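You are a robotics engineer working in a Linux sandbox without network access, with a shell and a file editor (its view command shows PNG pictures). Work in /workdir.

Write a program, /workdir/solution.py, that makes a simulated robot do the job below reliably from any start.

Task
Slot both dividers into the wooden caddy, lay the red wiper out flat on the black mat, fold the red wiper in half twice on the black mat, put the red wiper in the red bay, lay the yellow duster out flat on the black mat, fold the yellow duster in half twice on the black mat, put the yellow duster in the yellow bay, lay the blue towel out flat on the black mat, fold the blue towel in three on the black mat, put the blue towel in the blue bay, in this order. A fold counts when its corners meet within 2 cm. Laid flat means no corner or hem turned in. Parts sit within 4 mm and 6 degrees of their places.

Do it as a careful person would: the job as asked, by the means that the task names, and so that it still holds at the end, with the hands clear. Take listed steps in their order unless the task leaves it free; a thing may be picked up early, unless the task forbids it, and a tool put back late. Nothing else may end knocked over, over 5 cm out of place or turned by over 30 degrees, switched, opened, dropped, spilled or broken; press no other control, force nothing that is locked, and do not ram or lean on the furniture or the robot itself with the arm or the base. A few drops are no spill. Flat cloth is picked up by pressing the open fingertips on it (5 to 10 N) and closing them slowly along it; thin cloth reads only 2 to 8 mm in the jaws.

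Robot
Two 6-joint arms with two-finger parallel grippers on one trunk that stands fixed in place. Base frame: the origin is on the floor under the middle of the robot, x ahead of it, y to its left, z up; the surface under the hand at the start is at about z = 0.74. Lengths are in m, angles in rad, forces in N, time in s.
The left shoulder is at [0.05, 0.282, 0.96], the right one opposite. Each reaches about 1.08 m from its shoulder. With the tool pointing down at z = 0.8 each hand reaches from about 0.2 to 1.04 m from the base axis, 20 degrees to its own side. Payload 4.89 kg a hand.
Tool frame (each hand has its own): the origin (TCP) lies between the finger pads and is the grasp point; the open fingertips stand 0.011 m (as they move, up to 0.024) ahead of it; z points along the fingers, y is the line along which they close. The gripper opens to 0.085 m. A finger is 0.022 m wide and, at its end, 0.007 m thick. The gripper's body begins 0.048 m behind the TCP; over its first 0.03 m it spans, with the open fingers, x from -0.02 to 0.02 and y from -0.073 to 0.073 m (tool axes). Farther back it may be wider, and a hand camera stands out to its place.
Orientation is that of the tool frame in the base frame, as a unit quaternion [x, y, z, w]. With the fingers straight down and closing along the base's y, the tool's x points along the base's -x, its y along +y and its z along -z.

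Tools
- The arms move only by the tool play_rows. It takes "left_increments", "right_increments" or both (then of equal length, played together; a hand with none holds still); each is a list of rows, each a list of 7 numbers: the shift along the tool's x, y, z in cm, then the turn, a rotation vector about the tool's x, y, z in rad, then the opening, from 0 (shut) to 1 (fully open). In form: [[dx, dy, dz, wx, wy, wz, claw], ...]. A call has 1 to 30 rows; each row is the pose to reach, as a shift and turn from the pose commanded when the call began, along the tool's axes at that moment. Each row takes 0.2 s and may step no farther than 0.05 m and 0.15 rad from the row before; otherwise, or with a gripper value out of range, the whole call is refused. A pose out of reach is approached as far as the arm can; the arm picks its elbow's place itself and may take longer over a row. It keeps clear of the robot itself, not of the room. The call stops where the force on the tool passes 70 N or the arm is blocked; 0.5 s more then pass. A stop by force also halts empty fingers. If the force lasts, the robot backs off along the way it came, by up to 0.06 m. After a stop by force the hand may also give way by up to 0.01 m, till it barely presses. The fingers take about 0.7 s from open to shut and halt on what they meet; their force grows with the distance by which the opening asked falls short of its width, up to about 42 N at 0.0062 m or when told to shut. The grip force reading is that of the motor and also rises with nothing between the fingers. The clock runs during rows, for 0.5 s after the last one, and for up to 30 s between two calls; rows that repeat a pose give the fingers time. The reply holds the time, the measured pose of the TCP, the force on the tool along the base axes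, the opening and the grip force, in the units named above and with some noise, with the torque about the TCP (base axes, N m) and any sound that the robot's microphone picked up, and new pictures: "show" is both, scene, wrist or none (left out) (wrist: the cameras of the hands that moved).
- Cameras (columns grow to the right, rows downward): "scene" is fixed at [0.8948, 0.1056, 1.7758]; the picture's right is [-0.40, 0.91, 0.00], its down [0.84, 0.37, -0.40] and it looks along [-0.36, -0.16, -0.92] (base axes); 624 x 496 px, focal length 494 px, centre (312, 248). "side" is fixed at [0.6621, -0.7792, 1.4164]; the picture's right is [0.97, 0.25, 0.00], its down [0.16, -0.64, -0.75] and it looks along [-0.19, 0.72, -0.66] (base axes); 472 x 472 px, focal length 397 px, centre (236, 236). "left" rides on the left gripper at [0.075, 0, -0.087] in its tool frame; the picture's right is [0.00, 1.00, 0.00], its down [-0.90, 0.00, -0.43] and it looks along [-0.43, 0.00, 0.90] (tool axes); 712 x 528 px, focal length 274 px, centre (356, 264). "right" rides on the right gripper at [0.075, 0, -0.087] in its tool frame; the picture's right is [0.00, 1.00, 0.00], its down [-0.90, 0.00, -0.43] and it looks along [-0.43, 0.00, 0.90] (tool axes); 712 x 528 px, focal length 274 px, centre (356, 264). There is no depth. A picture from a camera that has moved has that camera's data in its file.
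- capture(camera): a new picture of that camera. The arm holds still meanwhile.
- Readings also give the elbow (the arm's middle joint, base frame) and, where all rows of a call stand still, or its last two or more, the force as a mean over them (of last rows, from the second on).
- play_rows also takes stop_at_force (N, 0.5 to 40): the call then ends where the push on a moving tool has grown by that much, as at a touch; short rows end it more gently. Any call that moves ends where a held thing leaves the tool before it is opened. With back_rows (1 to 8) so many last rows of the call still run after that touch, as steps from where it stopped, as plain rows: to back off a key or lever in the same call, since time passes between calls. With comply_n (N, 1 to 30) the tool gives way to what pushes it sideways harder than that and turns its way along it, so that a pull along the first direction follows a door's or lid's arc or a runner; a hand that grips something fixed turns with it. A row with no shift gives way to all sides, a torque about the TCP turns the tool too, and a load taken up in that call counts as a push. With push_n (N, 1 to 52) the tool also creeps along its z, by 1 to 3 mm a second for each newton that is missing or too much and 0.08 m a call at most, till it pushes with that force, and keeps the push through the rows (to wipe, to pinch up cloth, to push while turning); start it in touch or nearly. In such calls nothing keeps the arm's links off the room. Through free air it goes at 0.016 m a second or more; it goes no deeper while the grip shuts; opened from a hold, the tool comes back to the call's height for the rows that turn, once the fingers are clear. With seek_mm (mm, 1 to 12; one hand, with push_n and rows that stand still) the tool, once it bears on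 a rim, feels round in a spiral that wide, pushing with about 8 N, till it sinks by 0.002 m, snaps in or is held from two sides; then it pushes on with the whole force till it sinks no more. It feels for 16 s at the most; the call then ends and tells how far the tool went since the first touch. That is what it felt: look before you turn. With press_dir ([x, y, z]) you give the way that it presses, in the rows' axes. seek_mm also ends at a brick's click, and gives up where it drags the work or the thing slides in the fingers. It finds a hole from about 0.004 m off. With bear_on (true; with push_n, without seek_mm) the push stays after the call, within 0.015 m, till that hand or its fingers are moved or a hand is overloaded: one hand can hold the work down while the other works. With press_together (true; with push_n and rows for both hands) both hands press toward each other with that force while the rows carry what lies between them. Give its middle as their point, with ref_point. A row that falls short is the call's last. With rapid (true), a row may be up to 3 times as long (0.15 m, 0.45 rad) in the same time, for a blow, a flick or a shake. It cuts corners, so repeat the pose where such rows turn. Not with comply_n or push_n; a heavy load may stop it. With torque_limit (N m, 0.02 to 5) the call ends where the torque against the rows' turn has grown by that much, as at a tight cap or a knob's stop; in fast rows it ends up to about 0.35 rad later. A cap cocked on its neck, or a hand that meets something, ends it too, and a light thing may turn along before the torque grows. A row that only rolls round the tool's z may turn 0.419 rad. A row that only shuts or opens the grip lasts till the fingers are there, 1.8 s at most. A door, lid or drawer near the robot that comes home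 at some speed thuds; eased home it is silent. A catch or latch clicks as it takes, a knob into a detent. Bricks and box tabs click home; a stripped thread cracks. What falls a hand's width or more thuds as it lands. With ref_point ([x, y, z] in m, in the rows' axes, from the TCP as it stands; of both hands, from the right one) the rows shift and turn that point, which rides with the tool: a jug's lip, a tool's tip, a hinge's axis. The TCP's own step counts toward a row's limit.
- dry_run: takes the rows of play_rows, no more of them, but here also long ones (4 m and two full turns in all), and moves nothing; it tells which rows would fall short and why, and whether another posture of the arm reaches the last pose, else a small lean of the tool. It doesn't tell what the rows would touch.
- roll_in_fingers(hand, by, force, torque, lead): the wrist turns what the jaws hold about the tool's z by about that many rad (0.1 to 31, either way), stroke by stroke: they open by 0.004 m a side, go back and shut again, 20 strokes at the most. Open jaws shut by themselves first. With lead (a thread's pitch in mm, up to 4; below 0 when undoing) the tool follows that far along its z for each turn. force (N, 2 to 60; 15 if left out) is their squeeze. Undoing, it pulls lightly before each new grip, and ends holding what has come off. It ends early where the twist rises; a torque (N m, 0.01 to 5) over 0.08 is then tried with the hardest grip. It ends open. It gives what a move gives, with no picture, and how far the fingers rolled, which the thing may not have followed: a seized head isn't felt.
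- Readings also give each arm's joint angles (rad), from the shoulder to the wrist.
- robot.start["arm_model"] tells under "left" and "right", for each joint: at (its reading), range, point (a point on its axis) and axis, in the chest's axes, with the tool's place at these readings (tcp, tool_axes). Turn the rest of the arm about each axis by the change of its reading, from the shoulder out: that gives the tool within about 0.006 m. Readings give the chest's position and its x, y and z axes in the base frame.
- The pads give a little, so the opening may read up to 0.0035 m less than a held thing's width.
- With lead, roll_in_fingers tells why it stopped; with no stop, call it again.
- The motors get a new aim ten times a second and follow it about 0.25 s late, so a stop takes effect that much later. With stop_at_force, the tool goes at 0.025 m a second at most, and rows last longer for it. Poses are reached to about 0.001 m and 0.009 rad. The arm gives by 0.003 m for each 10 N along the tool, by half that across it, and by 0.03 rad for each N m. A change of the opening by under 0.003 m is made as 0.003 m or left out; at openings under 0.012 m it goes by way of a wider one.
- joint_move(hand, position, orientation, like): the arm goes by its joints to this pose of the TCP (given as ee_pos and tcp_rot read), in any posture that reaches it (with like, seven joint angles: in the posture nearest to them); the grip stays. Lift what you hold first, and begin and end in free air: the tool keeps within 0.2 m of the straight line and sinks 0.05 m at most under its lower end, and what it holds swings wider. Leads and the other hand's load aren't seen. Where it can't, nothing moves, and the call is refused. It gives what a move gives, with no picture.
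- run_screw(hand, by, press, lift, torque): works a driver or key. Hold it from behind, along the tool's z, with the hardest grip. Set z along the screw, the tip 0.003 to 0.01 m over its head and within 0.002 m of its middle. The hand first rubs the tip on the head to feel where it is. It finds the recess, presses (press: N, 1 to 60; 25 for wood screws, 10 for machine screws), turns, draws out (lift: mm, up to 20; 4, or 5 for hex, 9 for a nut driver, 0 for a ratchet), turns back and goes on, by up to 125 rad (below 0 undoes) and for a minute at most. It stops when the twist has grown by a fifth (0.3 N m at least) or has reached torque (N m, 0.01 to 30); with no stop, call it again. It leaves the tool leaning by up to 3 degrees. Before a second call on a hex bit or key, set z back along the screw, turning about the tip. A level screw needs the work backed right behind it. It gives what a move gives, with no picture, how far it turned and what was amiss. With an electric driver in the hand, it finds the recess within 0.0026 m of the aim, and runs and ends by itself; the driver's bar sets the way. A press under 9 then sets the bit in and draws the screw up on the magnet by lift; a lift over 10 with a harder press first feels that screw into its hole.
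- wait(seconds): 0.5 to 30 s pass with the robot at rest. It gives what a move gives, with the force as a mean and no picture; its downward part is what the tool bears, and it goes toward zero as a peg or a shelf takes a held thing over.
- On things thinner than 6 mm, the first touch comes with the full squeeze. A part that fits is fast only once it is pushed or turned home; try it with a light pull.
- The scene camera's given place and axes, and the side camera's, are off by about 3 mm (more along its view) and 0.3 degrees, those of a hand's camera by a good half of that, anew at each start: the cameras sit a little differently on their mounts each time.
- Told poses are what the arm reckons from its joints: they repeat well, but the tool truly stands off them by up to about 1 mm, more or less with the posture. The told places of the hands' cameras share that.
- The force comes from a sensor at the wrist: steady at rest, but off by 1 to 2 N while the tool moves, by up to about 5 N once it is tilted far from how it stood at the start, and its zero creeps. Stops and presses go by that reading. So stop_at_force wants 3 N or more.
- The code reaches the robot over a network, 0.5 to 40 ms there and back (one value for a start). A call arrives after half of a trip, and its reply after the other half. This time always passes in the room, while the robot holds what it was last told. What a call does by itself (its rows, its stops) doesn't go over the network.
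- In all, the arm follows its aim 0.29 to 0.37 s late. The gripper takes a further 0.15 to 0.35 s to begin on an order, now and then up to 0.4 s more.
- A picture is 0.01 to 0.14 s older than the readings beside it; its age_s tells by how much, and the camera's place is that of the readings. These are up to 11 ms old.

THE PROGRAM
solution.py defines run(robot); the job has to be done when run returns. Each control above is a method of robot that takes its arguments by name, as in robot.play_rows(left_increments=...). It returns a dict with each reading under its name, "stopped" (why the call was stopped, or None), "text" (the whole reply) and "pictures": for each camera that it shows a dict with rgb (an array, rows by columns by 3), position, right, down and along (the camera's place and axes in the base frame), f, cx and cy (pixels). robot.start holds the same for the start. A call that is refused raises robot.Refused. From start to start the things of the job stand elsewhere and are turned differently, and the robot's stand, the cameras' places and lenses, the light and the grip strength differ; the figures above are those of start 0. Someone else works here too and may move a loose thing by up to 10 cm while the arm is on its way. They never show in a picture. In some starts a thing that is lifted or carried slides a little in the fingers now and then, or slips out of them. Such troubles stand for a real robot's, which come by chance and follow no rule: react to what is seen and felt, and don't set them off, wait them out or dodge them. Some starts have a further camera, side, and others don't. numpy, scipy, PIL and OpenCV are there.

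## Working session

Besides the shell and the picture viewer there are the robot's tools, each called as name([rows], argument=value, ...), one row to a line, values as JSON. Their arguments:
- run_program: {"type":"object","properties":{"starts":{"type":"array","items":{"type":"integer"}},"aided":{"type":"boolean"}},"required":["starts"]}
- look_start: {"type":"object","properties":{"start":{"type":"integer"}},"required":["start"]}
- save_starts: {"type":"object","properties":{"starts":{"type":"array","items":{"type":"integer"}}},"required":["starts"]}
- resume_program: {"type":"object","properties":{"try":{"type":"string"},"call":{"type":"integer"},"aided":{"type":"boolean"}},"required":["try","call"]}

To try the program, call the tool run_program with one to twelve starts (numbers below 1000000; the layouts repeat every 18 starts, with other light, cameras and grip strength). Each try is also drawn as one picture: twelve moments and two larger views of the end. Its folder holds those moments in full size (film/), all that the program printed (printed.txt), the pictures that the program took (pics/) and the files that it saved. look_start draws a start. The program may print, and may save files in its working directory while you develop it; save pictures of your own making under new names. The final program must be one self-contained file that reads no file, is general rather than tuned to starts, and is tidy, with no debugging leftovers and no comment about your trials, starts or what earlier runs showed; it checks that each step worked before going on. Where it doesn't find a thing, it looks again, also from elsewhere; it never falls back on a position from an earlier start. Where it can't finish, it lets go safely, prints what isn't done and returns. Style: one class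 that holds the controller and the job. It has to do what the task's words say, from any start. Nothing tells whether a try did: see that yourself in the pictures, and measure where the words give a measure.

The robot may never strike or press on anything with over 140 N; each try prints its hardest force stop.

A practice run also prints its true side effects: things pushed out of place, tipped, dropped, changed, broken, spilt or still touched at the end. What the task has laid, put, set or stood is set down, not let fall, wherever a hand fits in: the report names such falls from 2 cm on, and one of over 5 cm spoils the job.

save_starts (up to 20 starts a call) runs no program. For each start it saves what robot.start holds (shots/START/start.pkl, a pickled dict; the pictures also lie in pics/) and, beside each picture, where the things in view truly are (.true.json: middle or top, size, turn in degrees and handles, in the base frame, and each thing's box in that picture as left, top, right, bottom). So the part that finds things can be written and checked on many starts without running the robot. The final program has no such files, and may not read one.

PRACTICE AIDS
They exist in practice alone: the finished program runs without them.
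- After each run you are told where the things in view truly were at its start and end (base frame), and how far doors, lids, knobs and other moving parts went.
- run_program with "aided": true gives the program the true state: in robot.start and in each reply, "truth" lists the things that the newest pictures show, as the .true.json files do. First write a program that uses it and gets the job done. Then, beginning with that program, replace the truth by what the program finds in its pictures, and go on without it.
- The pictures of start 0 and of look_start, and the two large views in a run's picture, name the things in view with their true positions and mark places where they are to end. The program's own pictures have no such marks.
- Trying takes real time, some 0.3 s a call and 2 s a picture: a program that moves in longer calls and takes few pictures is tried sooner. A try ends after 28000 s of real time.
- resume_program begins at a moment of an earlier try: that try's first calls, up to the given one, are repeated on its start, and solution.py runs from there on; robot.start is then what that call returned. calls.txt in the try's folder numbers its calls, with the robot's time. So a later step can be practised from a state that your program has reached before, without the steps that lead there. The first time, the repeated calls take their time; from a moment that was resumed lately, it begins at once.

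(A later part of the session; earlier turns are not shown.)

```bash
cd /workdir && cat src/p2.py
```

```text
    # ------------------------------------------------------------------ finding the mat, the caddy and the dividers
    # Where a thing lies is given as (x, y, yaw).

    def placed(self, pose, local):
        return pose[:2] + np.asarray(local)[..., :2] @ self.spin(pose[2]).as_matrix()[:2, :2].T

    def local(self, pose, points):
        return (np.asarray(points)[..., :2] - pose[:2]) @ self.spin(pose[2]).as_matrix()[:2, :2]

    @staticmethod
    def box_corners(box):
        return np.array(box[:2]) + np.array([[-1, -1], [1, -1], [1, 1], [-1, 1]]) * box[2:] / 2

    def match_boxes(self, parts, centre, half, cell):
        """The pose at which boxes cover most of their masks, and how much they cover."""
        best = None, -1
        for yaw in np.radians(np.arange(-30, 31, 3)):
            score = 0
            for box, mask in parts:
                cells = self.placed(np.array([0, 0, yaw]), self.box_corners(box))[:, ::-1] / cell + 64
                stencil = cv2.fillConvexPoly(np.zeros((129, 129), np.float32), np.int32(cells * 16), 1, shift=4)
                score += cv2.filter2D(np.float32(mask), -1, stencil / stencil.sum(), borderType=cv2.BORDER_CONSTANT)
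            if score.max() > best[1]:
                best = np.r_[centre[:2] - half + cell * np.argwhere(score > score.max() - 0.005).mean(0), yaw], score.max()
        return best

    def fit_boxes(self, pic, pose, boxes, z, reaches):
        """Refine a pose so that the sides of its boxes lie on the edges in a picture."""
        starts = np.vstack([self.box_corners(box) for box in boxes])
        sides = np.vstack([np.roll(self.box_corners(box), -1, 0) for box in boxes]) - starts
        marks = (starts[:, None] + sides[:, None] * np.linspace(0.08, 0.92, 96)[:, None]).reshape(-1, 2)
        pose, scale, nadir = np.array(pose), 0.0, pic["position"][:2]
        for reach in reaches:
            points = nadir + (1 + scale) * (self.placed(pose, marks) - nadir)
            normals = np.repeat([self.toward(self.heading(side) + pose[2] + np.pi / 2) for side in sides], 96, 0)
            offsets = np.arange(-reach, reach, 0.0001)
            grid = points[:, None] + normals[:, None] * offsets[:, None]
            colours = self.sample(pic, np.dstack([grid, np.full(grid.shape[:2], z)])).reshape(-1, 8, len(offsets), 3)
            slopes = ndimage.gaussian_filter1d(colours.mean(1), 6, axis=1, order=1, mode="nearest")
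            misses = offsets[np.linalg.norm(slopes, axis=2).argmax(1)]
            points, normals = points.reshape(-1, 8, 2).mean(1), normals[::8]
            terms = np.c_[normals, np.sum(self.left_of((points - pose[:2]).T).T * normals, 1),
                          np.sum((points - nadir) * normals, 1)]
            change = np.zeros(4)
            for spread in np.geomspace(reach, 0.0005, 6):
                weights = 1 / (1 + ((misses - terms @ change) / spread) ** 2)
                change = np.linalg.lstsq(terms * weights[:, None], misses * weights, rcond=None)[0]
            pose, scale = pose + change[:3], scale + change[3]
        return pose

    def mat_in(self, pic):
        centre = self.at(pic["position"], TABLE + MAT_THICKNESS)
        _, saturation, value = self.balanced(self.top_view(pic, centre, 0.6, 0.004))
        light = np.percentile(value[(saturation < 0.25) & (value > 0)], 80)
        dark = (saturation < 0.25) & (value < 0.66 * light) & (value > 0)
        box = (0, 0, MAT_SIZE, MAT_SIZE)
        pose, score = self.match_boxes([(box, 4.0 * dark), ((0, 0, 0.37, 0.37), -3.77 * dark)], centre, 0.6, 0.004)
        self.score = score  #D
        return self.fit_boxes(pic, pose, [box], centre[2], (0.012, 0.005)) if score > 0.75 else None

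    def caddy_in(self, pic):
        centre = self.at(pic["position"], FLOOR)
        view = self.top_view(pic, centre, 0.6, 0.004)
        pose, score = self.match_boxes([(box, self.colour_mask(view, colour, 0.33) / 3) for colour, box in PATCHES.items()],
                                       centre, 0.6, 0.004)
        self.score = score  #D
        return self.fit_boxes(pic, pose, PATCHES.values(), FLOOR, (0.009, 0.004, 0.003)) if score > 0.65 else None

    def look_from(self, hand, point, z, yaw=0.0):
        self.move({hand: [self.at(self.pos[hand], max(self.pos[hand][2], TABLE + 0.12)),
                          *[(self.at(point, z), self.down(yaw), JAW)] * 3]}, **BRISK)
        return self.picture(hand)

    def search(self, hand, finder, around, name):
        """Look for a thing from over a place and from round about it, and once more from right over the thing."""
        for shift in ((0, 0), (0.12, 0), (0, 0.12 * SIDE[hand]), (0, -0.12 * SIDE[hand]), (-0.08, 0)):
            pose = finder(self.look_from(hand, around[:2] + np.array(shift), TABLE + 0.33))
            if pose is not None and self.distance(pose, self.pos[hand]) > 0.04:
                pose = finder(self.look_from(hand, pose, TABLE + 0.33))
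            if pose is not None:
                return pose
        raise RuntimeError(f"the {name} is not in sight")

    def find_mat(self):
        self.move({"right": [(np.array([0.45, -0.4, TABLE + 0.3]), self.down(), JAW)]}, **BRISK)
        self.mat = self.at(self.search("left", self.mat_in, np.array([0.45, 0.05]), "black mat"), TABLE + MAT_THICKNESS)

    def find_caddy(self):
        self.move({"left": [self.aside("left")]}, **BRISK)
        self.caddy = self.search("right", self.caddy_in, self.aside("right")[0] if self.caddy is None else self.caddy, "caddy")

    def gauge_caddy(self):
        """Measure where the caddy is from opposite views, in which the errors of the camera's mount cancel."""
        told, seen = [], []
        for along, way in ((-0.09, 1), (0.09, 1), (0.09, -1), (-0.09, -1)):
            pic = self.look_from("right", self.placed(self.caddy, (along, 0)), TABLE + 0.23, self.caddy[2] + way * np.pi / 2)
            pose = self.caddy_in(pic)
            if pose is None or self.distance(pose, self.caddy) > 0.012:
                raise RuntimeError("the caddy has moved")
            self.note('CADDY', pose)  #D
            told.append(pic["position"][:2])
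            seen.append(self.local(pose, told[-1]))
        yaw = self.heading([-1, 1, 1, -1] @ np.array(told)) - self.heading([-1, 1, 1, -1] @ np.array(seen))
        self.caddy = np.r_[self.placed(np.r_[np.mean(told, 0), yaw], -np.mean(seen, 0)), yaw]

    def divider_in(self, pic):
        """The pose and length of the longest brown thing outside the caddy, or None."""
        centre = self.at(pic["position"], DIVIDER_TOP)
        hue, saturation, value = self.balanced(self.top_view(pic, centre, 0.36))
        light = np.percentile(value[(saturation < 0.25) & (value > 0)], 80)
        mask = cv2.medianBlur(np.uint8((np.abs(hue - 23) < 14) & (saturation > 0.15) & (value < 0.95 * light)), 5)
        shell = self.placed(self.caddy, self.box_corners(np.add(CADDY, (0, 0, 0.012, 0.012)))) - centre[:2]
        shell = np.vstack([shell * (pic["position"][2] - DIVIDER_TOP) / (pic["position"][2] - z) for z in (TABLE, RIM)])
        cv2.fillConvexPoly(mask, cv2.convexHull(np.int32((shell[:, ::-1] + 0.36) * 1000)), 0)
        self.mask = mask  #D
        found = []
        for outline in self.outlines(mask, centre, 0.36, least=0.0007):
            points = outline[::2]
            ends = points[list(divmod(np.linalg.norm(points[:, None] - points, axis=2).argmax(), len(points)))]
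            length = self.distance(*ends)
            first, last = (outline[np.linalg.norm(outline - end, axis=1) < 0.012].mean(0) for end in ends)
            pose = np.r_[(first + last) / 2, self.heading(last - first), length]
            if 0.14 < length < 0.4 and np.ptp(self.local(pose, outline)[:, 1]) < 0.09 and self.distance(pose, self.caddy) < 0.45:
                found.append(pose)
        return max(found, key=lambda pose: pose[3], default=None)

    def gauge_divider(self, length):
        """Where the divider of this length stands, as the mean of two opposite views that agree."""
        pose = self.search("right", self.divider_in, self.placed(self.caddy, (0.28, 0)), "divider")
        yaw, before = self.easy_yaw("right", pose) + self.wrap(pose[2] + np.pi / 2 - self.easy_yaw("right", pose), np.pi), None
        for _ in range(5):
            view = self.within_twist("right", pose, self.unwound("right", pose, yaw))
            pic = self.look_from("right", pose[:2] + 0.075 * self.toward(view), DIVIDER_TOP + 0.13, view)
            pose = self.divider_in(pic)
            if pose is None:
                break
            self.note('DIV', pose)  #D
            if abs(pose[3] - length) < 0.04 * length + 0.004:
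                pose = self.fit_boxes(pic, pose[:3], [(0, 0, length, 0.006)], DIVIDER_TOP, (0.003, 0.003, 0.0025))
                self.note('DIV', pose)  #D
                if before is not None and self.distance(pose, before) < 0.008:
                    return np.r_[(pose[:2] + before[:2]) / 2, pose[2]]
                before, yaw = pose, yaw + np.pi
        raise RuntimeError("the divider is not to be found standing")

    # ------------------------------------------------------------------ slotting a divider in

    def settle(self, pos, rot):
        """Bring the right hand to a pose as closely as its readings allow."""
        self.move({"right": [(pos, rot)] * 2})
        for _ in range(2):
            now, turned = self.measured("right")
            if self.distance(now, pos) < 0.0005 and (rot * turned.inv()).magnitude() < 0.003:
                break
            self.move({"right": [(self.pos["right"] + pos - now, rot * turned.inv() * self.rot["right"])] * 2})

    def along_line(self, point, heading):
        """The right hand's easiest turn in which its fingers close across a line."""
        easy = self.easy_yaw("right", point)
        return self.down(easy + self.wrap(heading - easy, np.pi))

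    def take_divider(self, length):
        """Lift a divider out of the rest. Return how far its middle lies from the fingers, along the tool's x."""
        pose = self.gauge_divider(length)
        middle, rot = self.at(pose, DIVIDER_TOP - 0.003), self.along_line(pose, pose[2])
        grip = middle + rot.apply([0.028 * (length > 0.3), 0, 0])   # two posts stand beside the long one's middle
        self.go("right", grip + UP * 0.08, rot, 0.026, **BRISK)
        self.settle(grip + UP * 0.035, rot)
        if self.go("right", self.at(self.pos["right"], grip[2]), stop_at_force=4):
            raise RuntimeError("the fingers met the divider")
        self.move({"right": [(None, None, 0.0)] * 2})
        aside = rot.inv().apply(middle - self.measured("right")[0])[0]
        self.go("right", self.pos["right"] + UP * 0.058, step=0.015)
        if not 0.002 < self.opening("right") < 0.008:
            raise RuntimeError("the divider is not in the hand")
        return aside

    def lower_into_slot(self, box, aside):
        """Feel the held divider down past the rim and the posts; an end that lands on them is moved over."""
        length, middle = max(box[2:]), self.placed(self.caddy, box[:2])
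        rot = self.along_line(middle, self.caddy[2] + np.pi / 2 * (box[3] > box[2]))
        along, across, hold = rot.apply([1, 0, 0]), rot.apply([0, 1, 0]), DIVIDER_HEIGHT - 0.003
        self.go("right", self.at(middle, self.pos["right"][2]) - along * aside, rot)
        misses = np.zeros(2, int)
        for _ in range(16):
            ends = 0.001 * ((misses + 1) // 2) * (-1) ** misses
            self.settle(self.at(middle, RIM + hold + 0.005) - along * aside + across * ends.mean(),
                        rot * self.spin((ends[0] - ends[1]) / length))
            force, torque = self.force("right")[2], np.array(self.state["right_torque"])
            for level in (RIM, POSTS):
                met = self.move({"right": [self.at(self.pos["right"], level + hold - 0.0035)] * 2}, step=0.003, stop_at_force=5)
                tipping = (self.state["right_torque"] - torque) @ across / (length / 2)
                tipping *= abs(tipping) > 0.75
                self.note('RES', 'RP'[level < RIM] + '!' * met + f"{self.force('right')[2] - force:.1f}/{tipping:.1f}")  #D
                if met or tipping or self.force("right")[2] - force > 3:
                    break
            else:
                self.go("right", self.at(self.pos["right"], FLOOR + hold - 0.003), step=0.004, stop_at_force=10)
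                if self.measured("right")[0][2] < FLOOR + hold + 0.005:
                    return
            if level == RIM:
                aside += 0.0012 * np.sign(tipping)
            else:
                misses += [tipping >= 0, tipping <= 0]
            self.go("right", self.at(self.pos["right"], RIM + hold + 0.005))
        raise RuntimeError("the divider does not go in")

    def slot_divider(self, name):
        self.lower_into_slot(SLOTS[name], self.take_divider(max(SLOTS[name][2:])))
        self.move({"right": [(None, None, 0.026), self.pos["right"] + UP * 0.06]})
```

```bash
cd /workdir && cat src/p3.py src/p4.py
```

```text
    # ------------------------------------------------------------------ handling cloth
    # A grip is a dict: the point to pinch, the direction "out" along which the fingers close (toward the
    # loose flap beside the ridge), and the yaw and pitch of the hand.

    def surface(self, point):
        on_mat = np.abs(np.asarray(point[:2]) - self.mat[:2]).max() < MAT_SIZE / 2 + 0.02
        return self.mat[2] - (0 if on_mat else MAT_THICKNESS)

    @staticmethod
    def hem_grip(corner, side, inset=0.028):
        """The grip near a corner whose ridge runs beside the given one of its two hems."""
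        along, across = corner["sides"][side], corner["sides"][1 - side]
        return dict(point=corner["point"] + along * HEM_INSET + across * inset, out=-across)

    def stances(self, hand, grip, goal, turn, leans=(0.0,)):
        """The (cost, yaw, pitch) with which a hand can take a grip and bring it to goal, turning by turn."""
        if "yaw" in grip:
            options = [(self.unwound(hand, grip["point"], grip["yaw"]), grip["pitch"])]
        else:
            options = itertools.product(self.heading(grip["out"]) + np.pi * np.arange(-2.5, 3), leans)
        found = []
        for yaw, pitch in options:
            strain = max(abs(yaw - self.easy_yaw(hand, grip["point"])), abs(yaw + turn - self.easy_yaw(hand, goal)))
            if strain < 2.7 and self.reaches(hand, *self.tips(grip["point"], TABLE + 0.07, yaw, pitch)):
                found.append((0.2 * strain + 3 * abs(pitch) + 0.3 * (pitch > 0), yaw, pitch))
        return sorted(found)

    def plan_pair(self, grips):
        """Give two grips the stances with which the hands get side by side untouched. Return the cost or None."""
        line = grips["left"]["point"] - grips["right"]["point"]
        turn, span = self.wrap(np.pi / 2 - self.heading(line)), np.linalg.norm(line)
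        middle = grips["right"]["point"] + line / 2
        choices = [self.stances(hand, grips[hand], self.mat + [0, SIDE[hand] * span / 2, 0], turn, (0, -0.3, 0.3))
                   for hand in HANDS]
        for choice in sorted(itertools.product(*choices), key=lambda pair: pair[0][0] + pair[1][0]):
            room = min(self.clearance({
                hand: self.tips(middle + SIDE[hand] * span / 2 * self.toward(self.heading(line) + turn * f),
                                TABLE, yaw + turn * f, pitch)
                for hand, (_, yaw, pitch) in zip(HANDS, choice)}) for f in (0, 0.3, 0.6, 1))
            if room > 0.022:
                for hand, (_, yaw, pitch) in zip(HANDS, choice):
                    grips[hand] = dict(grips[hand], yaw=yaw, pitch=pitch)
                return choice[0][0] + choice[1][0] + 0.2 * abs(turn)
        return None

    @staticmethod
    def middle(grips):
        return np.mean([grip["point"] for grip in grips.values()], axis=0)

    def hold_at(self, hand, grip, height, gap=None):
        yaw = self.within_twist(hand, grip["point"], grip["yaw"])
        return self.tips(grip["point"], self.mat[2] + height, yaw, grip["pitch"], gap)

    def approach(self, grips, gap, layers=1):
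        """Bring the open fingertips down to just over the cloth."""
        self.move({hand: [self.hold_at(hand, grip, self.surface(grip["point"]) - self.mat[2] - self.retreat(gap) + height, gap)
                          for height in (0.07, 0.015, 0.002 + 0.0012 * layers)] for hand, grip in grips.items()})

    def pinch(self, grips, gap=PINCH, layers=1):
        """Press the open fingertips on the cloth, close them along it and lift a little. True if all hold."""
        self.approach(grips, gap, layers)
        self.play({hand: [(self.pos[hand] + self.at(grip.get("give", (0, 0)), 0) * shut, self.rot[hand], gap * (1 - shut))
                          for shut in (0, 0, 0, 0, 1, 1)] for hand, grip in grips.items()}, push_n=6)
        self.move({hand: [self.pos[hand] + UP * 0.02] for hand in grips}, may_slip=True)
        self.tag += ' o' + '/'.join(f'{self.opening(h) * 1000:.1f}' for h in grips)  #D
        return all(self.holds(hand) for hand in grips)

    def release(self, grips, gap=0.05):
        """Open the fingers while they press on the cloth; the outer one draws the pinched ridge flat again."""
        self.play({hand: [(self.pos[hand], self.rot[hand], 0)] * 4 for hand in grips}, may_slip=True, push_n=5)
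        self.play({hand: [(self.pos[hand] + self.at(grip["out"] * wide / 2, -self.retreat(wide)), self.rot[hand], wide)
                          for wide in np.linspace(0, gap, 7)[1:]] for hand, grip in grips.items()})
        self.rise(grips)

    def put_back(self, grips):
        """Undo a pinch where it was made."""
        self.move({hand: [self.pos[hand] - UP * 0.016] for hand in grips}, may_slip=True)
        self.release({hand: dict(grip, out=grip["out"] * ("give" in grip)) for hand, grip in grips.items()})

    def carry(self, grips, path, **options):
        """Move the hands as one through (middle, turn, height over the mat). Return the grips as they then are."""
        grips = {hand: dict(grip, point=(self.pos[hand] + self.rot[hand].apply(UP * FINGERTIP))[:2])
                 for hand, grip in grips.items()}
        routes, moved = {hand: [] for hand in grips}, {}
        for (middle, turn, height), (hand, grip) in itertools.product(path, grips.items()):
            spin = self.spin(turn).as_matrix()[:2, :2]
            moved[hand] = dict(grip, point=middle + spin @ (grip["point"] - self.middle(grips)),
                               yaw=grip["yaw"] + turn, out=spin @ grip["out"])
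            routes[hand].append(self.hold_at(hand, moved[hand], height))
        self.move(routes, **options)
        return moved

    def lift(self, grips, goal, height, abreast=np.pi / 2):
        """Lift with both hands, swinging them round each other until the left lies toward the heading abreast."""
        start, turn = self.middle(grips), self.wrap(abreast - self.heading(grips["left"]["point"] - grips["right"]["point"]))
        return self.carry(grips, [(start + (goal - start) * f, turn * f, height * f ** 0.6) for f in (1 / 3, 2 / 3, 1)])

    def tauten(self, most):
        """Draw the hands apart until the cloth between them pulls, then ease off. True if it did pull."""
        pulled = self.move({hand: [self.pos[hand] + [0, SIDE[hand] * most / 2, 0]] for hand in HANDS},
                           step=0.003, stop_at_force=3)
        pull = (self.force("right") - self.force("left"))[1] / 2
        self.tag += f' d{(self.pos["left"][1] - self.pos["right"][1]) * 1000:.0f} F{pull:.0f}' + '' * pulled + '?' * (not pulled)  #D
        ease = 0.002 + 0.0005 * np.clip(pull, 0, 12)
        self.move({hand: [self.pos[hand] - [0, SIDE[hand] * ease, 0]] for hand in HANDS})
        return pulled

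    # ------------------------------------------------------------------ a cloth that hangs from one hand
    # Places on it are reckoned from the holding hand, in axes that turn with that hand.

    @staticmethod
    def peg(holder, z=1.29):
        """Where a hand holds up a cloth for the other one."""
        return np.array([0.6, SIDE[holder] * 0.03, z])

    def level(self, hand):
        """Fingers nearly level and pointing at the hanging cloth, the camera under them."""
        return self.down(-SIDE[hand] * 1.05, -1.35)

    def side_view(self, colour, holder):
        """The hanging cloth as the other hand sees it, on the upright plane (across, up) through the holding hand."""
        pic, (top, rot) = self.picture(OTHER[holder]), self.measured(holder)
        across = self.at(self.left_of(self.unit((top - pic["position"])[:2])), 0)
        ticks = np.linspace(-0.21, 0.21, 421)
        view = self.sample(pic, top + ticks[:, None, None] * across + (ticks[None, :, None] - 0.21) * UP)
        mask = self.colour_mask(view, colour, 0.2)
        found = [outline for outline in self.outlines(mask, np.array([0, -0.21]), 0.21, least=0.001)
                 if np.abs(outline[outline[:, 1] > -0.16, 0]).min(initial=1) < 0.04]
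        self.hung(view, pic, colour, top, across, found)  #D
        if not found:
            raise RuntimeError("the cloth slipped out of the hand")
        inside = cv2.fillPoly(np.zeros((421, 421), np.uint8), [np.int32((found[0] + [0.21, 0.42])[:, ::-1] * 1000 + 0.5)], 1)
        back = self.spin(-self.yaw(rot))
        return dict(outline=found[0], outside=ndimage.distance_transform_edt(inside == 0) / 1000,
                    eye=back.apply(pic["position"] - top), across=back.apply(across),
                    name=self.imname,  #D
                    )

    def scan(self, colour, holder):
        """Turn the hanging cloth in front of the other hand's camera and return the views."""
        hand, top, views = OTHER[holder], self.peg(holder), []
        rot = self.level(hand)
        yaw = -SIDE[holder] * np.pi / 2
        self.move({holder: [(top, self.down(yaw))] * 2,
                   hand: [(self.at(top - rot.apply(UP * 0.195), 0.985), rot, JAW)]}, beat=SWING, **BRISK)
        top[2] = min(top[2], 0.945 - self.side_view(colour, holder)["outline"][:, 1].min())
        for index in range(1, 7):
            self.move({holder: [(top, self.down(yaw + SIDE[holder] * index * np.pi / 6))] * 2})
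            views.append(self.side_view(colour, holder))
        self.views = views  #D
        return views

    @staticmethod
    def misfit(views, points):
        """How far points lie outside of the cloth's outlines, at the worst."""
        worst = 0
        for view in views:
            rays = points - view["eye"]
            seen = view["eye"] - rays * (view["eye"][:2] @ view["eye"][:2] / (rays[:, :2] @ view["eye"][:2]))[:, None]
            cells = [1000 * (seen @ view["across"] + 0.21), 1000 * (seen[:, 2] + 0.42)]
            worst = np.maximum(worst, ndimage.map_coordinates(view["outside"], cells, order=1, mode="nearest"))
        return worst

    def locate(self, views, view, point):
        """The place in space of a point on the outline of one view."""
        seen = point[0] * view["across"] + point[1] * UP
        places = seen + np.linspace(-0.1, 0.1, 101)[:, None] * self.unit(seen - view["eye"])
        misfit = self.misfit(views, places)
        return places[misfit < misfit.min() + 0.001].mean(0)

    def lowest_tip(self, views):
        """The lowest point of the hanging cloth, with the level direction in which its tip is broadest."""
        tips = [view["outline"][view["outline"][:, 1].argmin()] for view in views]
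        widths = [np.ptp(view["outline"][np.linalg.norm(view["outline"] - tip, axis=1) < 0.03, 0])
                  for view, tip in zip(views, tips)]
        point = np.median([self.locate(views, view, tip) for view, tip in zip(views, tips)], axis=0)
        broadest = self.heading(sum(width * self.toward(2 * self.heading(view["across"])) for view, width in zip(views, widths))) / 2
        return dict(point=point, headings=(broadest, broadest + np.pi), up=0.013, deep=0.02)

    def best_shoulder(self, views, missed):
        """The point on the hanging cloth's lower hem that stands out nearest to a side corner, or None."""
        found = []
        for view in views:
            for corner in self.corners(view["outline"]):
                outward = -self.unit(sum(corner["sides"]))
                point = self.locate(views, view, corner["point"])
                if abs(outward[0]) > 0.3 and outward[1] < 0.3 and 0.175 < np.linalg.norm(point) < 0.3:
                    out = view["across"] * np.sign(outward[0])
                    across = point + UP * 0.01 - out * 0.015 + np.linspace(-0.04, 0.04, 81)[:, None] * np.cross(UP, out)
                    bulk = np.sum(self.misfit(views, across) < 0.002) / 1000
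                    cost = (max(np.linalg.norm(point), 0.215) + 0.5 * bulk + 0.0006 * max(corner["angle"], 80)
                            + 4 * self.misfit(views, point[None])[0]
                            + sum(0.05 for place in missed if np.linalg.norm(place - point) < 0.025))
                    found.append(dict(point=point, headings=(self.heading(out),), up=0.01, deep=0.024, cost=cost,
                                      seen=(view["name"], corner["point"]),  #D
                                      ))
        return min(found, default=None, key=lambda one: one["cost"] - 0.01 * min(3, sum(
            np.linalg.norm(one["point"] - other["point"]) < 0.012 for other in found)))

    def nip(self, holder, target):
        """Take a point of the hanging cloth with the other hand and bring the hands side by side. True if both hold."""
        hand = OTHER[holder]
        rot = self.level(hand)
        ahead = self.at(self.toward(self.yaw(rot)), 0)
        top = self.peg(holder, min(self.peg(holder)[2], 0.96 - target["point"][2]))
        yaw = min((self.unwound(holder, top, self.yaw(rot) + np.pi - heading) for heading in target["headings"]),
                  key=lambda yaw: abs(yaw - self.easy_yaw(holder, top)))
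        yaw = self.within_twist(holder, top, yaw)
        place = top + self.spin(yaw).apply(target["point"]) + UP * target["up"] + ahead * (target["deep"] - FINGERTIP)
        self.move({holder: [(top, self.down(yaw))], hand: [(place - ahead * 0.13, rot, 0.046)]}, beat=SWING, **BRISK)
        self.move({hand: [place - ahead * 0.05]})
        self.aimed(hand, top + self.spin(yaw).apply(target["point"]), target)  #D
        self.move({hand: [place, place, (None, None, 0.0)]}, step=0.025)
        self.tag += f' n{self.opening(hand) * 1000:.1f}'  #D
        if not self.holds(hand):
            self.go(hand, place - ahead * 0.1, gap=0.04)
            return False
        line = top - place
        span = max(np.linalg.norm(line) - 0.03, 0.17)
        routes = {holder: [], hand: []}
        for f in (1 / 3, 2 / 3, 1):
            middle = (1 - f) * (place + line / 2) + f * np.array([0.6, 0, 1.1])
            half = self.unit((1 - f) * self.unit(line) + f * np.array([0, SIDE[holder], 0])) * span / 2
            turn = f * (SIDE[holder] * np.pi / 2 - self.yaw(rot))
            routes[holder].append((middle + half, self.down(self.within_twist(holder, middle + half, yaw + turn))))
            routes[hand].append((middle - half, self.down(self.yaw(rot) + turn, -1.35 * (1 - f ** 2))))
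        self.move(routes)
        self.tauten(0.1)
        return all(self.holds(hand) for hand in HANDS)
```

```bash
cd /workdir && cat src/p5.py src/p6.py
```

```text
    # ------------------------------------------------------------------ laying a cloth out flat

    def runway(self, way, along):
        """A place on the line along which a cloth is dragged onto the mat, toward +x or -x, clear of the robot."""
        return np.array([max(self.mat[0] + way * along, 0.21), self.mat[1] + 0.008])

    def drag_down(self, grips, way):
        """Drag the cloth that hangs between both hands down onto the mat, and let go."""
        self.carry(grips, [(self.runway(way, -0.23), 0, height) for height in (0.29, 0.25)], beat=SWING)
        path = ((-0.14, 0.21), (0.08, 0.028), (0.11, 0.009), (0.11, 0.004))
        self.carry(grips, [(self.runway(way, along), 0, height) for along, height in path], step=0.035)
        self.release(grips)

    def spread_out(self, grips, way):
        grips = self.lift(grips, self.runway(way, -0.23), 0.28)
        self.tauten(max(0.28 - self.distance(*self.pos.values()), 0.02))
        self.drag_down(grips, way)

    def best_pair(self, outline, corners):
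        """The best way to take a cloth by two neighbouring corners, as (cost, grips, way), or None."""
        found = []
        for first, second in itertools.permutations([corner for corner in corners if corner["doubt"] < 2.5], 2):
            line = second["point"] - first["point"]
            span, run = np.linalg.norm(line), (second["index"] - first["index"]) % len(outline) / 1000
            astray = np.arccos(np.clip([first["sides"][0] @ line / span, -second["sides"][1] @ line / span], -1, 1))
            in_line = span > 0.22 and astray.max() < 0.3
            if not 0.18 < span < 0.295 or astray.max() > 0.9 or not (in_line or 0.225 < run < 0.33):
                continue
            for way in (1, -1):
                grips = {hand: dict(grip, give=-grip["out"] * PINCH / 2)
                         for hand, grip in zip(HANDS[::-way], (self.hem_grip(first, 1), self.hem_grip(second, 0)))}
                if way * line[1] > -0.03 and all(self.can_pinch(grip) for grip in grips.values()):
                    cost = self.plan_pair(grips)
                    if cost is not None:
                        found.append((0.3 * cost + first["doubt"] + second["doubt"] + astray.sum(), grips, way))
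        return min(found, key=lambda option: option[0], default=None)

    def can_pinch(self, grip):
        """Whether both fingers stand on the same level and clear of the caddy."""
        fingers = [grip["point"] + way * 0.026 * grip["out"] - self.mat[:2] for way in (1, -1)]
        on_mat = [np.abs(finger).max() < MAT_SIZE / 2 + 0.005 for finger in fingers]
        return on_mat[0] == on_mat[1] and all(finger[1] > -0.16 or finger[0] > 0.3 for finger in fingers)

    def first_grip(self, outline, corners):
        """The left hand's grip on the most promising tip of a crumpled cloth."""
        middle, found = outline.mean(0), []
        for corner in corners:
            for side in (0, 1):
                grip = self.hem_grip(corner, side)
                if corner["doubt"] > 2.5 or corner["runs"][1 - side] < 0.045:
                    inward = self.unit(self.unit(sum(corner["sides"])) + self.unit(middle - corner["point"]))
                    grip = dict(point=corner["point"] + inward * 0.03, out=self.left_of(inward) if side else -inward)
                grip["body"] = self.heading(sum(corner["sides"]))
                turn = self.wrap(-np.pi / 2 - grip["body"])
                for cost, yaw, pitch in self.stances("left", grip, self.mat, turn, (0, -0.2, 0.2, -0.4, 0.4, -0.6))[:1]:
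                    cost += min(corner["doubt"], 4) - 12 * self.distance(corner["point"], middle)
                    cost += 3 * (not self.can_pinch(grip)) - 5 * min(corner["runs"][1 - side], 0.08)
                    cost += sum(2 for point in self.missed if self.distance(point, grip["point"]) < 0.02)
                    found.append((cost, dict(grip, yaw=yaw, pitch=pitch)))
        if not found:
            raise RuntimeError("no tip of the cloth is in reach")
        return min(found, key=lambda option: option[0])[1]

    def open_up(self, colour, outline, corners):
        """Lift a crumpled cloth, pass it on until it hangs by a corner, and spread it between that and a second one."""
        grip = self.first_grip(outline, corners)
        self.mark('S', [grip])  #D
        if not self.pinch({"left": grip}, 0.038):
            self.missed.append(grip["point"])
            return self.put_back({"left": grip})
        self.missed = []
        self.go("left", self.pos["left"] + self.at(self.unit(self.mat[:2] - grip["point"]) * 0.08, 0.2))
        holder, missed, outs = "left", [], {"left": np.zeros(2)}
        for _ in range(6):
            views, hand = self.scan(colour, holder), OTHER[holder]
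            lowest, shoulder = self.lowest_tip(views), self.best_shoulder(views, missed)
            by_corner = lowest["point"][2] < -0.29 and shoulder and len(missed) < 2
            target = shoulder if by_corner else lowest
            if not self.nip(holder, target):
                missed.append(target["point"])
            if self.holds(hand):
                outs[hand] = np.array([-1.0, 0])
                if by_corner and self.holds(holder):
                    yaws = {hand: self.unwound(hand, self.pos[hand], self.yaw(self.rot[hand])) for hand in HANDS}
                    self.tag += f' y{np.degrees(self.wrap(yaws[holder] + SIDE[holder] * np.pi / 2)):.0f}'  #D
                    return self.drag_down({hand: dict(yaw=yaw - outs[hand].any() * self.wrap(yaw - np.pi / 2, np.pi),
                                                      pitch=0.0, out=outs[hand]) for hand, yaw in yaws.items()}, -1)
                self.move({holder: [(None, None, 0.06), self.pos[holder] + [0, SIDE[holder] * 0.06, 0.06]]})
                holder, missed = hand, []
        raise RuntimeError("no second corner of the cloth could be taken")

    def lies_flat(self, outline):
        quad = self.fit_quad(outline)
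        sides = np.linalg.norm(quad - np.roll(quad, -1, 0), axis=1)
        lacking = [np.linalg.norm(outline - point, axis=1).min() for point in quad]
        ring = (quad * 1000).astype(np.float32)
        astray = max(abs(cv2.pointPolygonTest(ring, (1000 * x, 1000 * y), True)) for x, y in outline[::4]) / 1000
        self.note('FLAT', sides, np.array(lacking), astray, self.area(outline))  #D
        return sides.min() > 0.235 and sides.max() < 0.3 and max(lacking) < 0.012 and astray < 0.01

    def lay_flat(self, colour, around, rounds=25):
        self.missed = []
        for _ in range(rounds):
            try:
                outline = self.look_at_cloth(colour, around)
                around = None
                if self.lies_flat(outline):
                    return outline
                corners = self.corners(outline)
                pair = self.best_pair(outline, corners) if self.area(outline) > 0.028 else None
                if pair:
                    _, grips, way = pair
                    self.mark('P', grips.values())  #D
                    if self.pinch(grips):
                        self.spread_out(grips, way)
                    else:
                        self.put_back(grips)
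                else:
                    self.open_up(colour, outline, corners)
                around = outline.mean(0) if self.missed else None
            except RuntimeError as trouble:
                self.note('TROUBLE', trouble); self.tag += ' !'  #D
                self.set_down()
        return None

    def set_down(self):
        """After trouble: lower any cloth still held onto the mat, open and get the hands clear."""
        holding = [hand for hand in HANDS if self.holds(hand)]
        self.rise()
        for hand in HANDS:
            if hand not in holding:
                self.move({hand: [self.aside(hand)]})
        if holding:
            shift = self.mat - np.mean([self.pos[hand] for hand in holding], axis=0)
            self.move({hand: [self.at(self.pos[hand] + shift, z) for z in (TABLE + 0.3, self.mat[2] + 0.045)]
                       + [(None, None, PINCH)] for hand in holding})
            self.rise(holding)

    # ------------------------------------------------------------------ folding and stowing
    # A fold is made by pinching up its crease with both hands and laying the hanging flaps down together.

    def facing(self, quad, heading):
        """A quad's corners, anticlockwise, such that its first side is the one that faces that heading."""
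        outward = [self.unit(quad[i] + quad[(i + 1) % 4] - 2 * quad.mean(0)) @ self.toward(heading) for i in range(4)]
        return np.roll(quad, -int(np.argmax(outward)), 0)

    def crease_grips(self, quad, share, inset):
        """Grips for both hands on the line that lies a share of the way in from a quad's first side."""
        ends = [quad[i] + share * (quad[3 - i] - quad[i]) for i in (0, 1)]
        out = -self.left_of(self.unit(ends[1] - ends[0]))
        right, left = sorted(ends, key=lambda end: end[1] + 0.2 * end[0])
        line = self.unit(left - right)
        pitch = float(np.clip((0.16 - self.distance(left, right) + 2 * inset) * 4.2, 0, 0.42))
        grips = {}
        for hand, end in zip(HANDS, (left, right)):
            point = end - SIDE[hand] * line * inset
            grips[hand] = dict(point=point, out=out, pitch=-pitch, yaw=self.unwound(hand, point, self.heading(-SIDE[hand] * line)))
        return grips

    def let_go(self, grips, gap=0.024):
        """Open toward the crease, so that it falls forward and the layers behind it stay put."""
        self.spy('down')  #D
        self.play({hand: [(self.pos[hand] + self.at(grip["out"] * wide / 2, 0), self.rot[hand], wide)
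                          for wide in np.linspace(0, gap, 4)[1:]] for hand, grip in grips.items()})
        self.rise(grips)

    def stretch(self, first, second, amount):
        """Press on two points of the cloth and draw them apart."""
        right, left = sorted((first, second), key=lambda point: point[1] + 0.2 * point[0])
        line = self.unit(left - right)
        grips = {hand: dict(point=point, pitch=0.0, yaw=self.unwound(hand, point, self.heading(-SIDE[hand] * line)))
                 for hand, point in zip(HANDS, (left, right))}
        self.approach(grips, 0.013)
        self.play({hand: [(self.pos[hand] + self.at(SIDE[hand] * line * amount * f / 2, 0), self.rot[hand], 0.013)
                          for f in (0, 0, 0, 0, 0, 0.25, 0.5, 0.75, 1, 1, 0.9)] for hand in HANDS}, push_n=4)
        self.rise()

    def square_up(self, colour, outline):
        """Smooth the cloth along its diagonals until they are of one length."""
        quad = self.fit_quad(outline)
        for _ in range(3):
            lengths = np.linalg.norm(quad[:2] - quad[2:], axis=1)
            if np.ptp(lengths) < 0.007:
                break
            ends = quad[lengths.argmin()::2]
            self.stretch(*(end + self.unit(quad.mean(0) - end) * 0.03 for end in ends), 0.6 * np.ptp(lengths) + 0.005)
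            quad = self.fit_quad(self.look_at_cloth(colour))
        return quad

    def lay_over(self, grips, drop, layers, lay):
        way = self.toward(lay)
        end = self.mat[:2] + way * (drop / 2 - 0.015)
        grips = self.lift(grips, end - way * 0.19, drop + 0.03, np.pi / 2 + self.wrap(lay, np.pi))
        self.spy('air', way)  #D
        path = ((0.19, drop - 0.005), (0.13, drop - 0.025), (0.08, 0.07), (0.03, 0.028), (0, 0.003 + 0.003 * layers))
        grips = self.carry(grips, [(end - way * back, 0, height) for back, height in path], step=0.025)
        self.last = {hand: dict(grip, out=way) for hand, grip in grips.items()}
        self.let_go(self.last)

    def fold_in_half(self, quad, layers, lay):
        """Fold a quad's first side onto the opposite one; the crease ends up facing the heading lay."""
        grips = self.crease_grips(quad, 0.5, 0.03 if layers == 1 else 0.02)
        if not self.pinch(grips, self.fgap, layers):
            self.put_back(grips)
            return False
        self.lay_over(grips, (self.distance(quad[0], quad[3]) + self.distance(quad[1], quad[2])) / 4, layers, lay)
        return True

    def fold_in_three(self, quad):
        """Pinch up the line a third of the way in from a quad's first side and lay it on the opposite side."""
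        grips = self.crease_grips(quad, 1 / 3, 0.03)
        if not self.pinch(grips):
            self.put_back(grips)
            return False
        start, end = self.middle(grips), quad[2:].mean(0)
        way, third = self.unit(end - start), self.distance(start, end) / 2
        self.spy('pinched', way)  #D
        path = [((start + end) / 2 - way * (third - 0.01) * np.cos(angle), 0, 0.008 + (third - 0.025) * np.sin(angle))
                for angle in np.linspace(0, np.pi, 9)[2:]]
        grips = self.carry(grips, path, step=0.02)
        self.let_go({hand: dict(grip, out=way) for hand, grip in grips.items()})
        return True

    def stow_packet(self, quad, colour):
        """Take a twice folded cloth by its crease, the quad's first side, and draw it over the rim into its bay."""
        length = self.distance(quad[0], quad[3])
        grips = self.regrip(quad)
        if not grips:
            return False
        rim = self.placed(self.caddy, np.add(PATCHES[colour][:2], (0.09, 0)))
        way = -self.toward(self.caddy[2])
        self.carry(grips, [(quad.mean(0), 0, length), (quad.mean(0), 0, length + 0.07)])
        grips = self.carry(grips, [(rim - way * 0.03, self.wrap(self.heading(way) - self.heading(grips["left"]["out"])), height)
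                                   for height in (length + 0.07, length + 0.015)], beat=SWING)
        self.spy('air', way)  #D
        path = ((0.03, length - 0.005), (0.1, 0.06), (0.13, 0.03), (0.14, 0.011))
        self.let_go(self.carry(grips, [(rim + way * past, 0, height) for past, height in path], step=0.025), 0.022)
        return True

    def stow_strip(self, quad, colour):
        """Take a cloth that is folded in three by one end, the quad's first side, and draw it along its bay."""
        length = self.distance(quad[0], quad[3])
        out = self.unit(quad[:2].mean(0) - quad.mean(0))
        grip = dict(point=quad[:2].mean(0) - out * 0.03, out=out)
        bay, way = self.placed(self.caddy, PATCHES[colour]), -self.toward(self.caddy[2])
        turn = self.wrap(self.heading(way) - self.heading(out))
        _, yaw, pitch = self.stances("right", grip, bay, turn)[0]
        grips = {"right": dict(grip, yaw=yaw, pitch=pitch)}
        self.move({"left": [self.aside("left")]}, **BRISK)
        if not self.pinch(grips, layers=3):
            self.put_back(grips)
            return False
        self.carry(grips, [(quad.mean(0), 0, height) for height in (length - 0.04, length + 0.07)])
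        grips = self.carry(grips, [(bay - way * 0.16, turn, height) for height in (length + 0.07, length)], beat=SWING)
        self.spy('air', way)  #D
        path = ((-0.08, length - 0.05), (0.11, 0.03), (0.125, 0.012), (0.125, 0.008))
        self.release(self.carry(grips, [(bay + way * along, 0, height) for along, height in path], step=0.03), 0.04)
        return True
```

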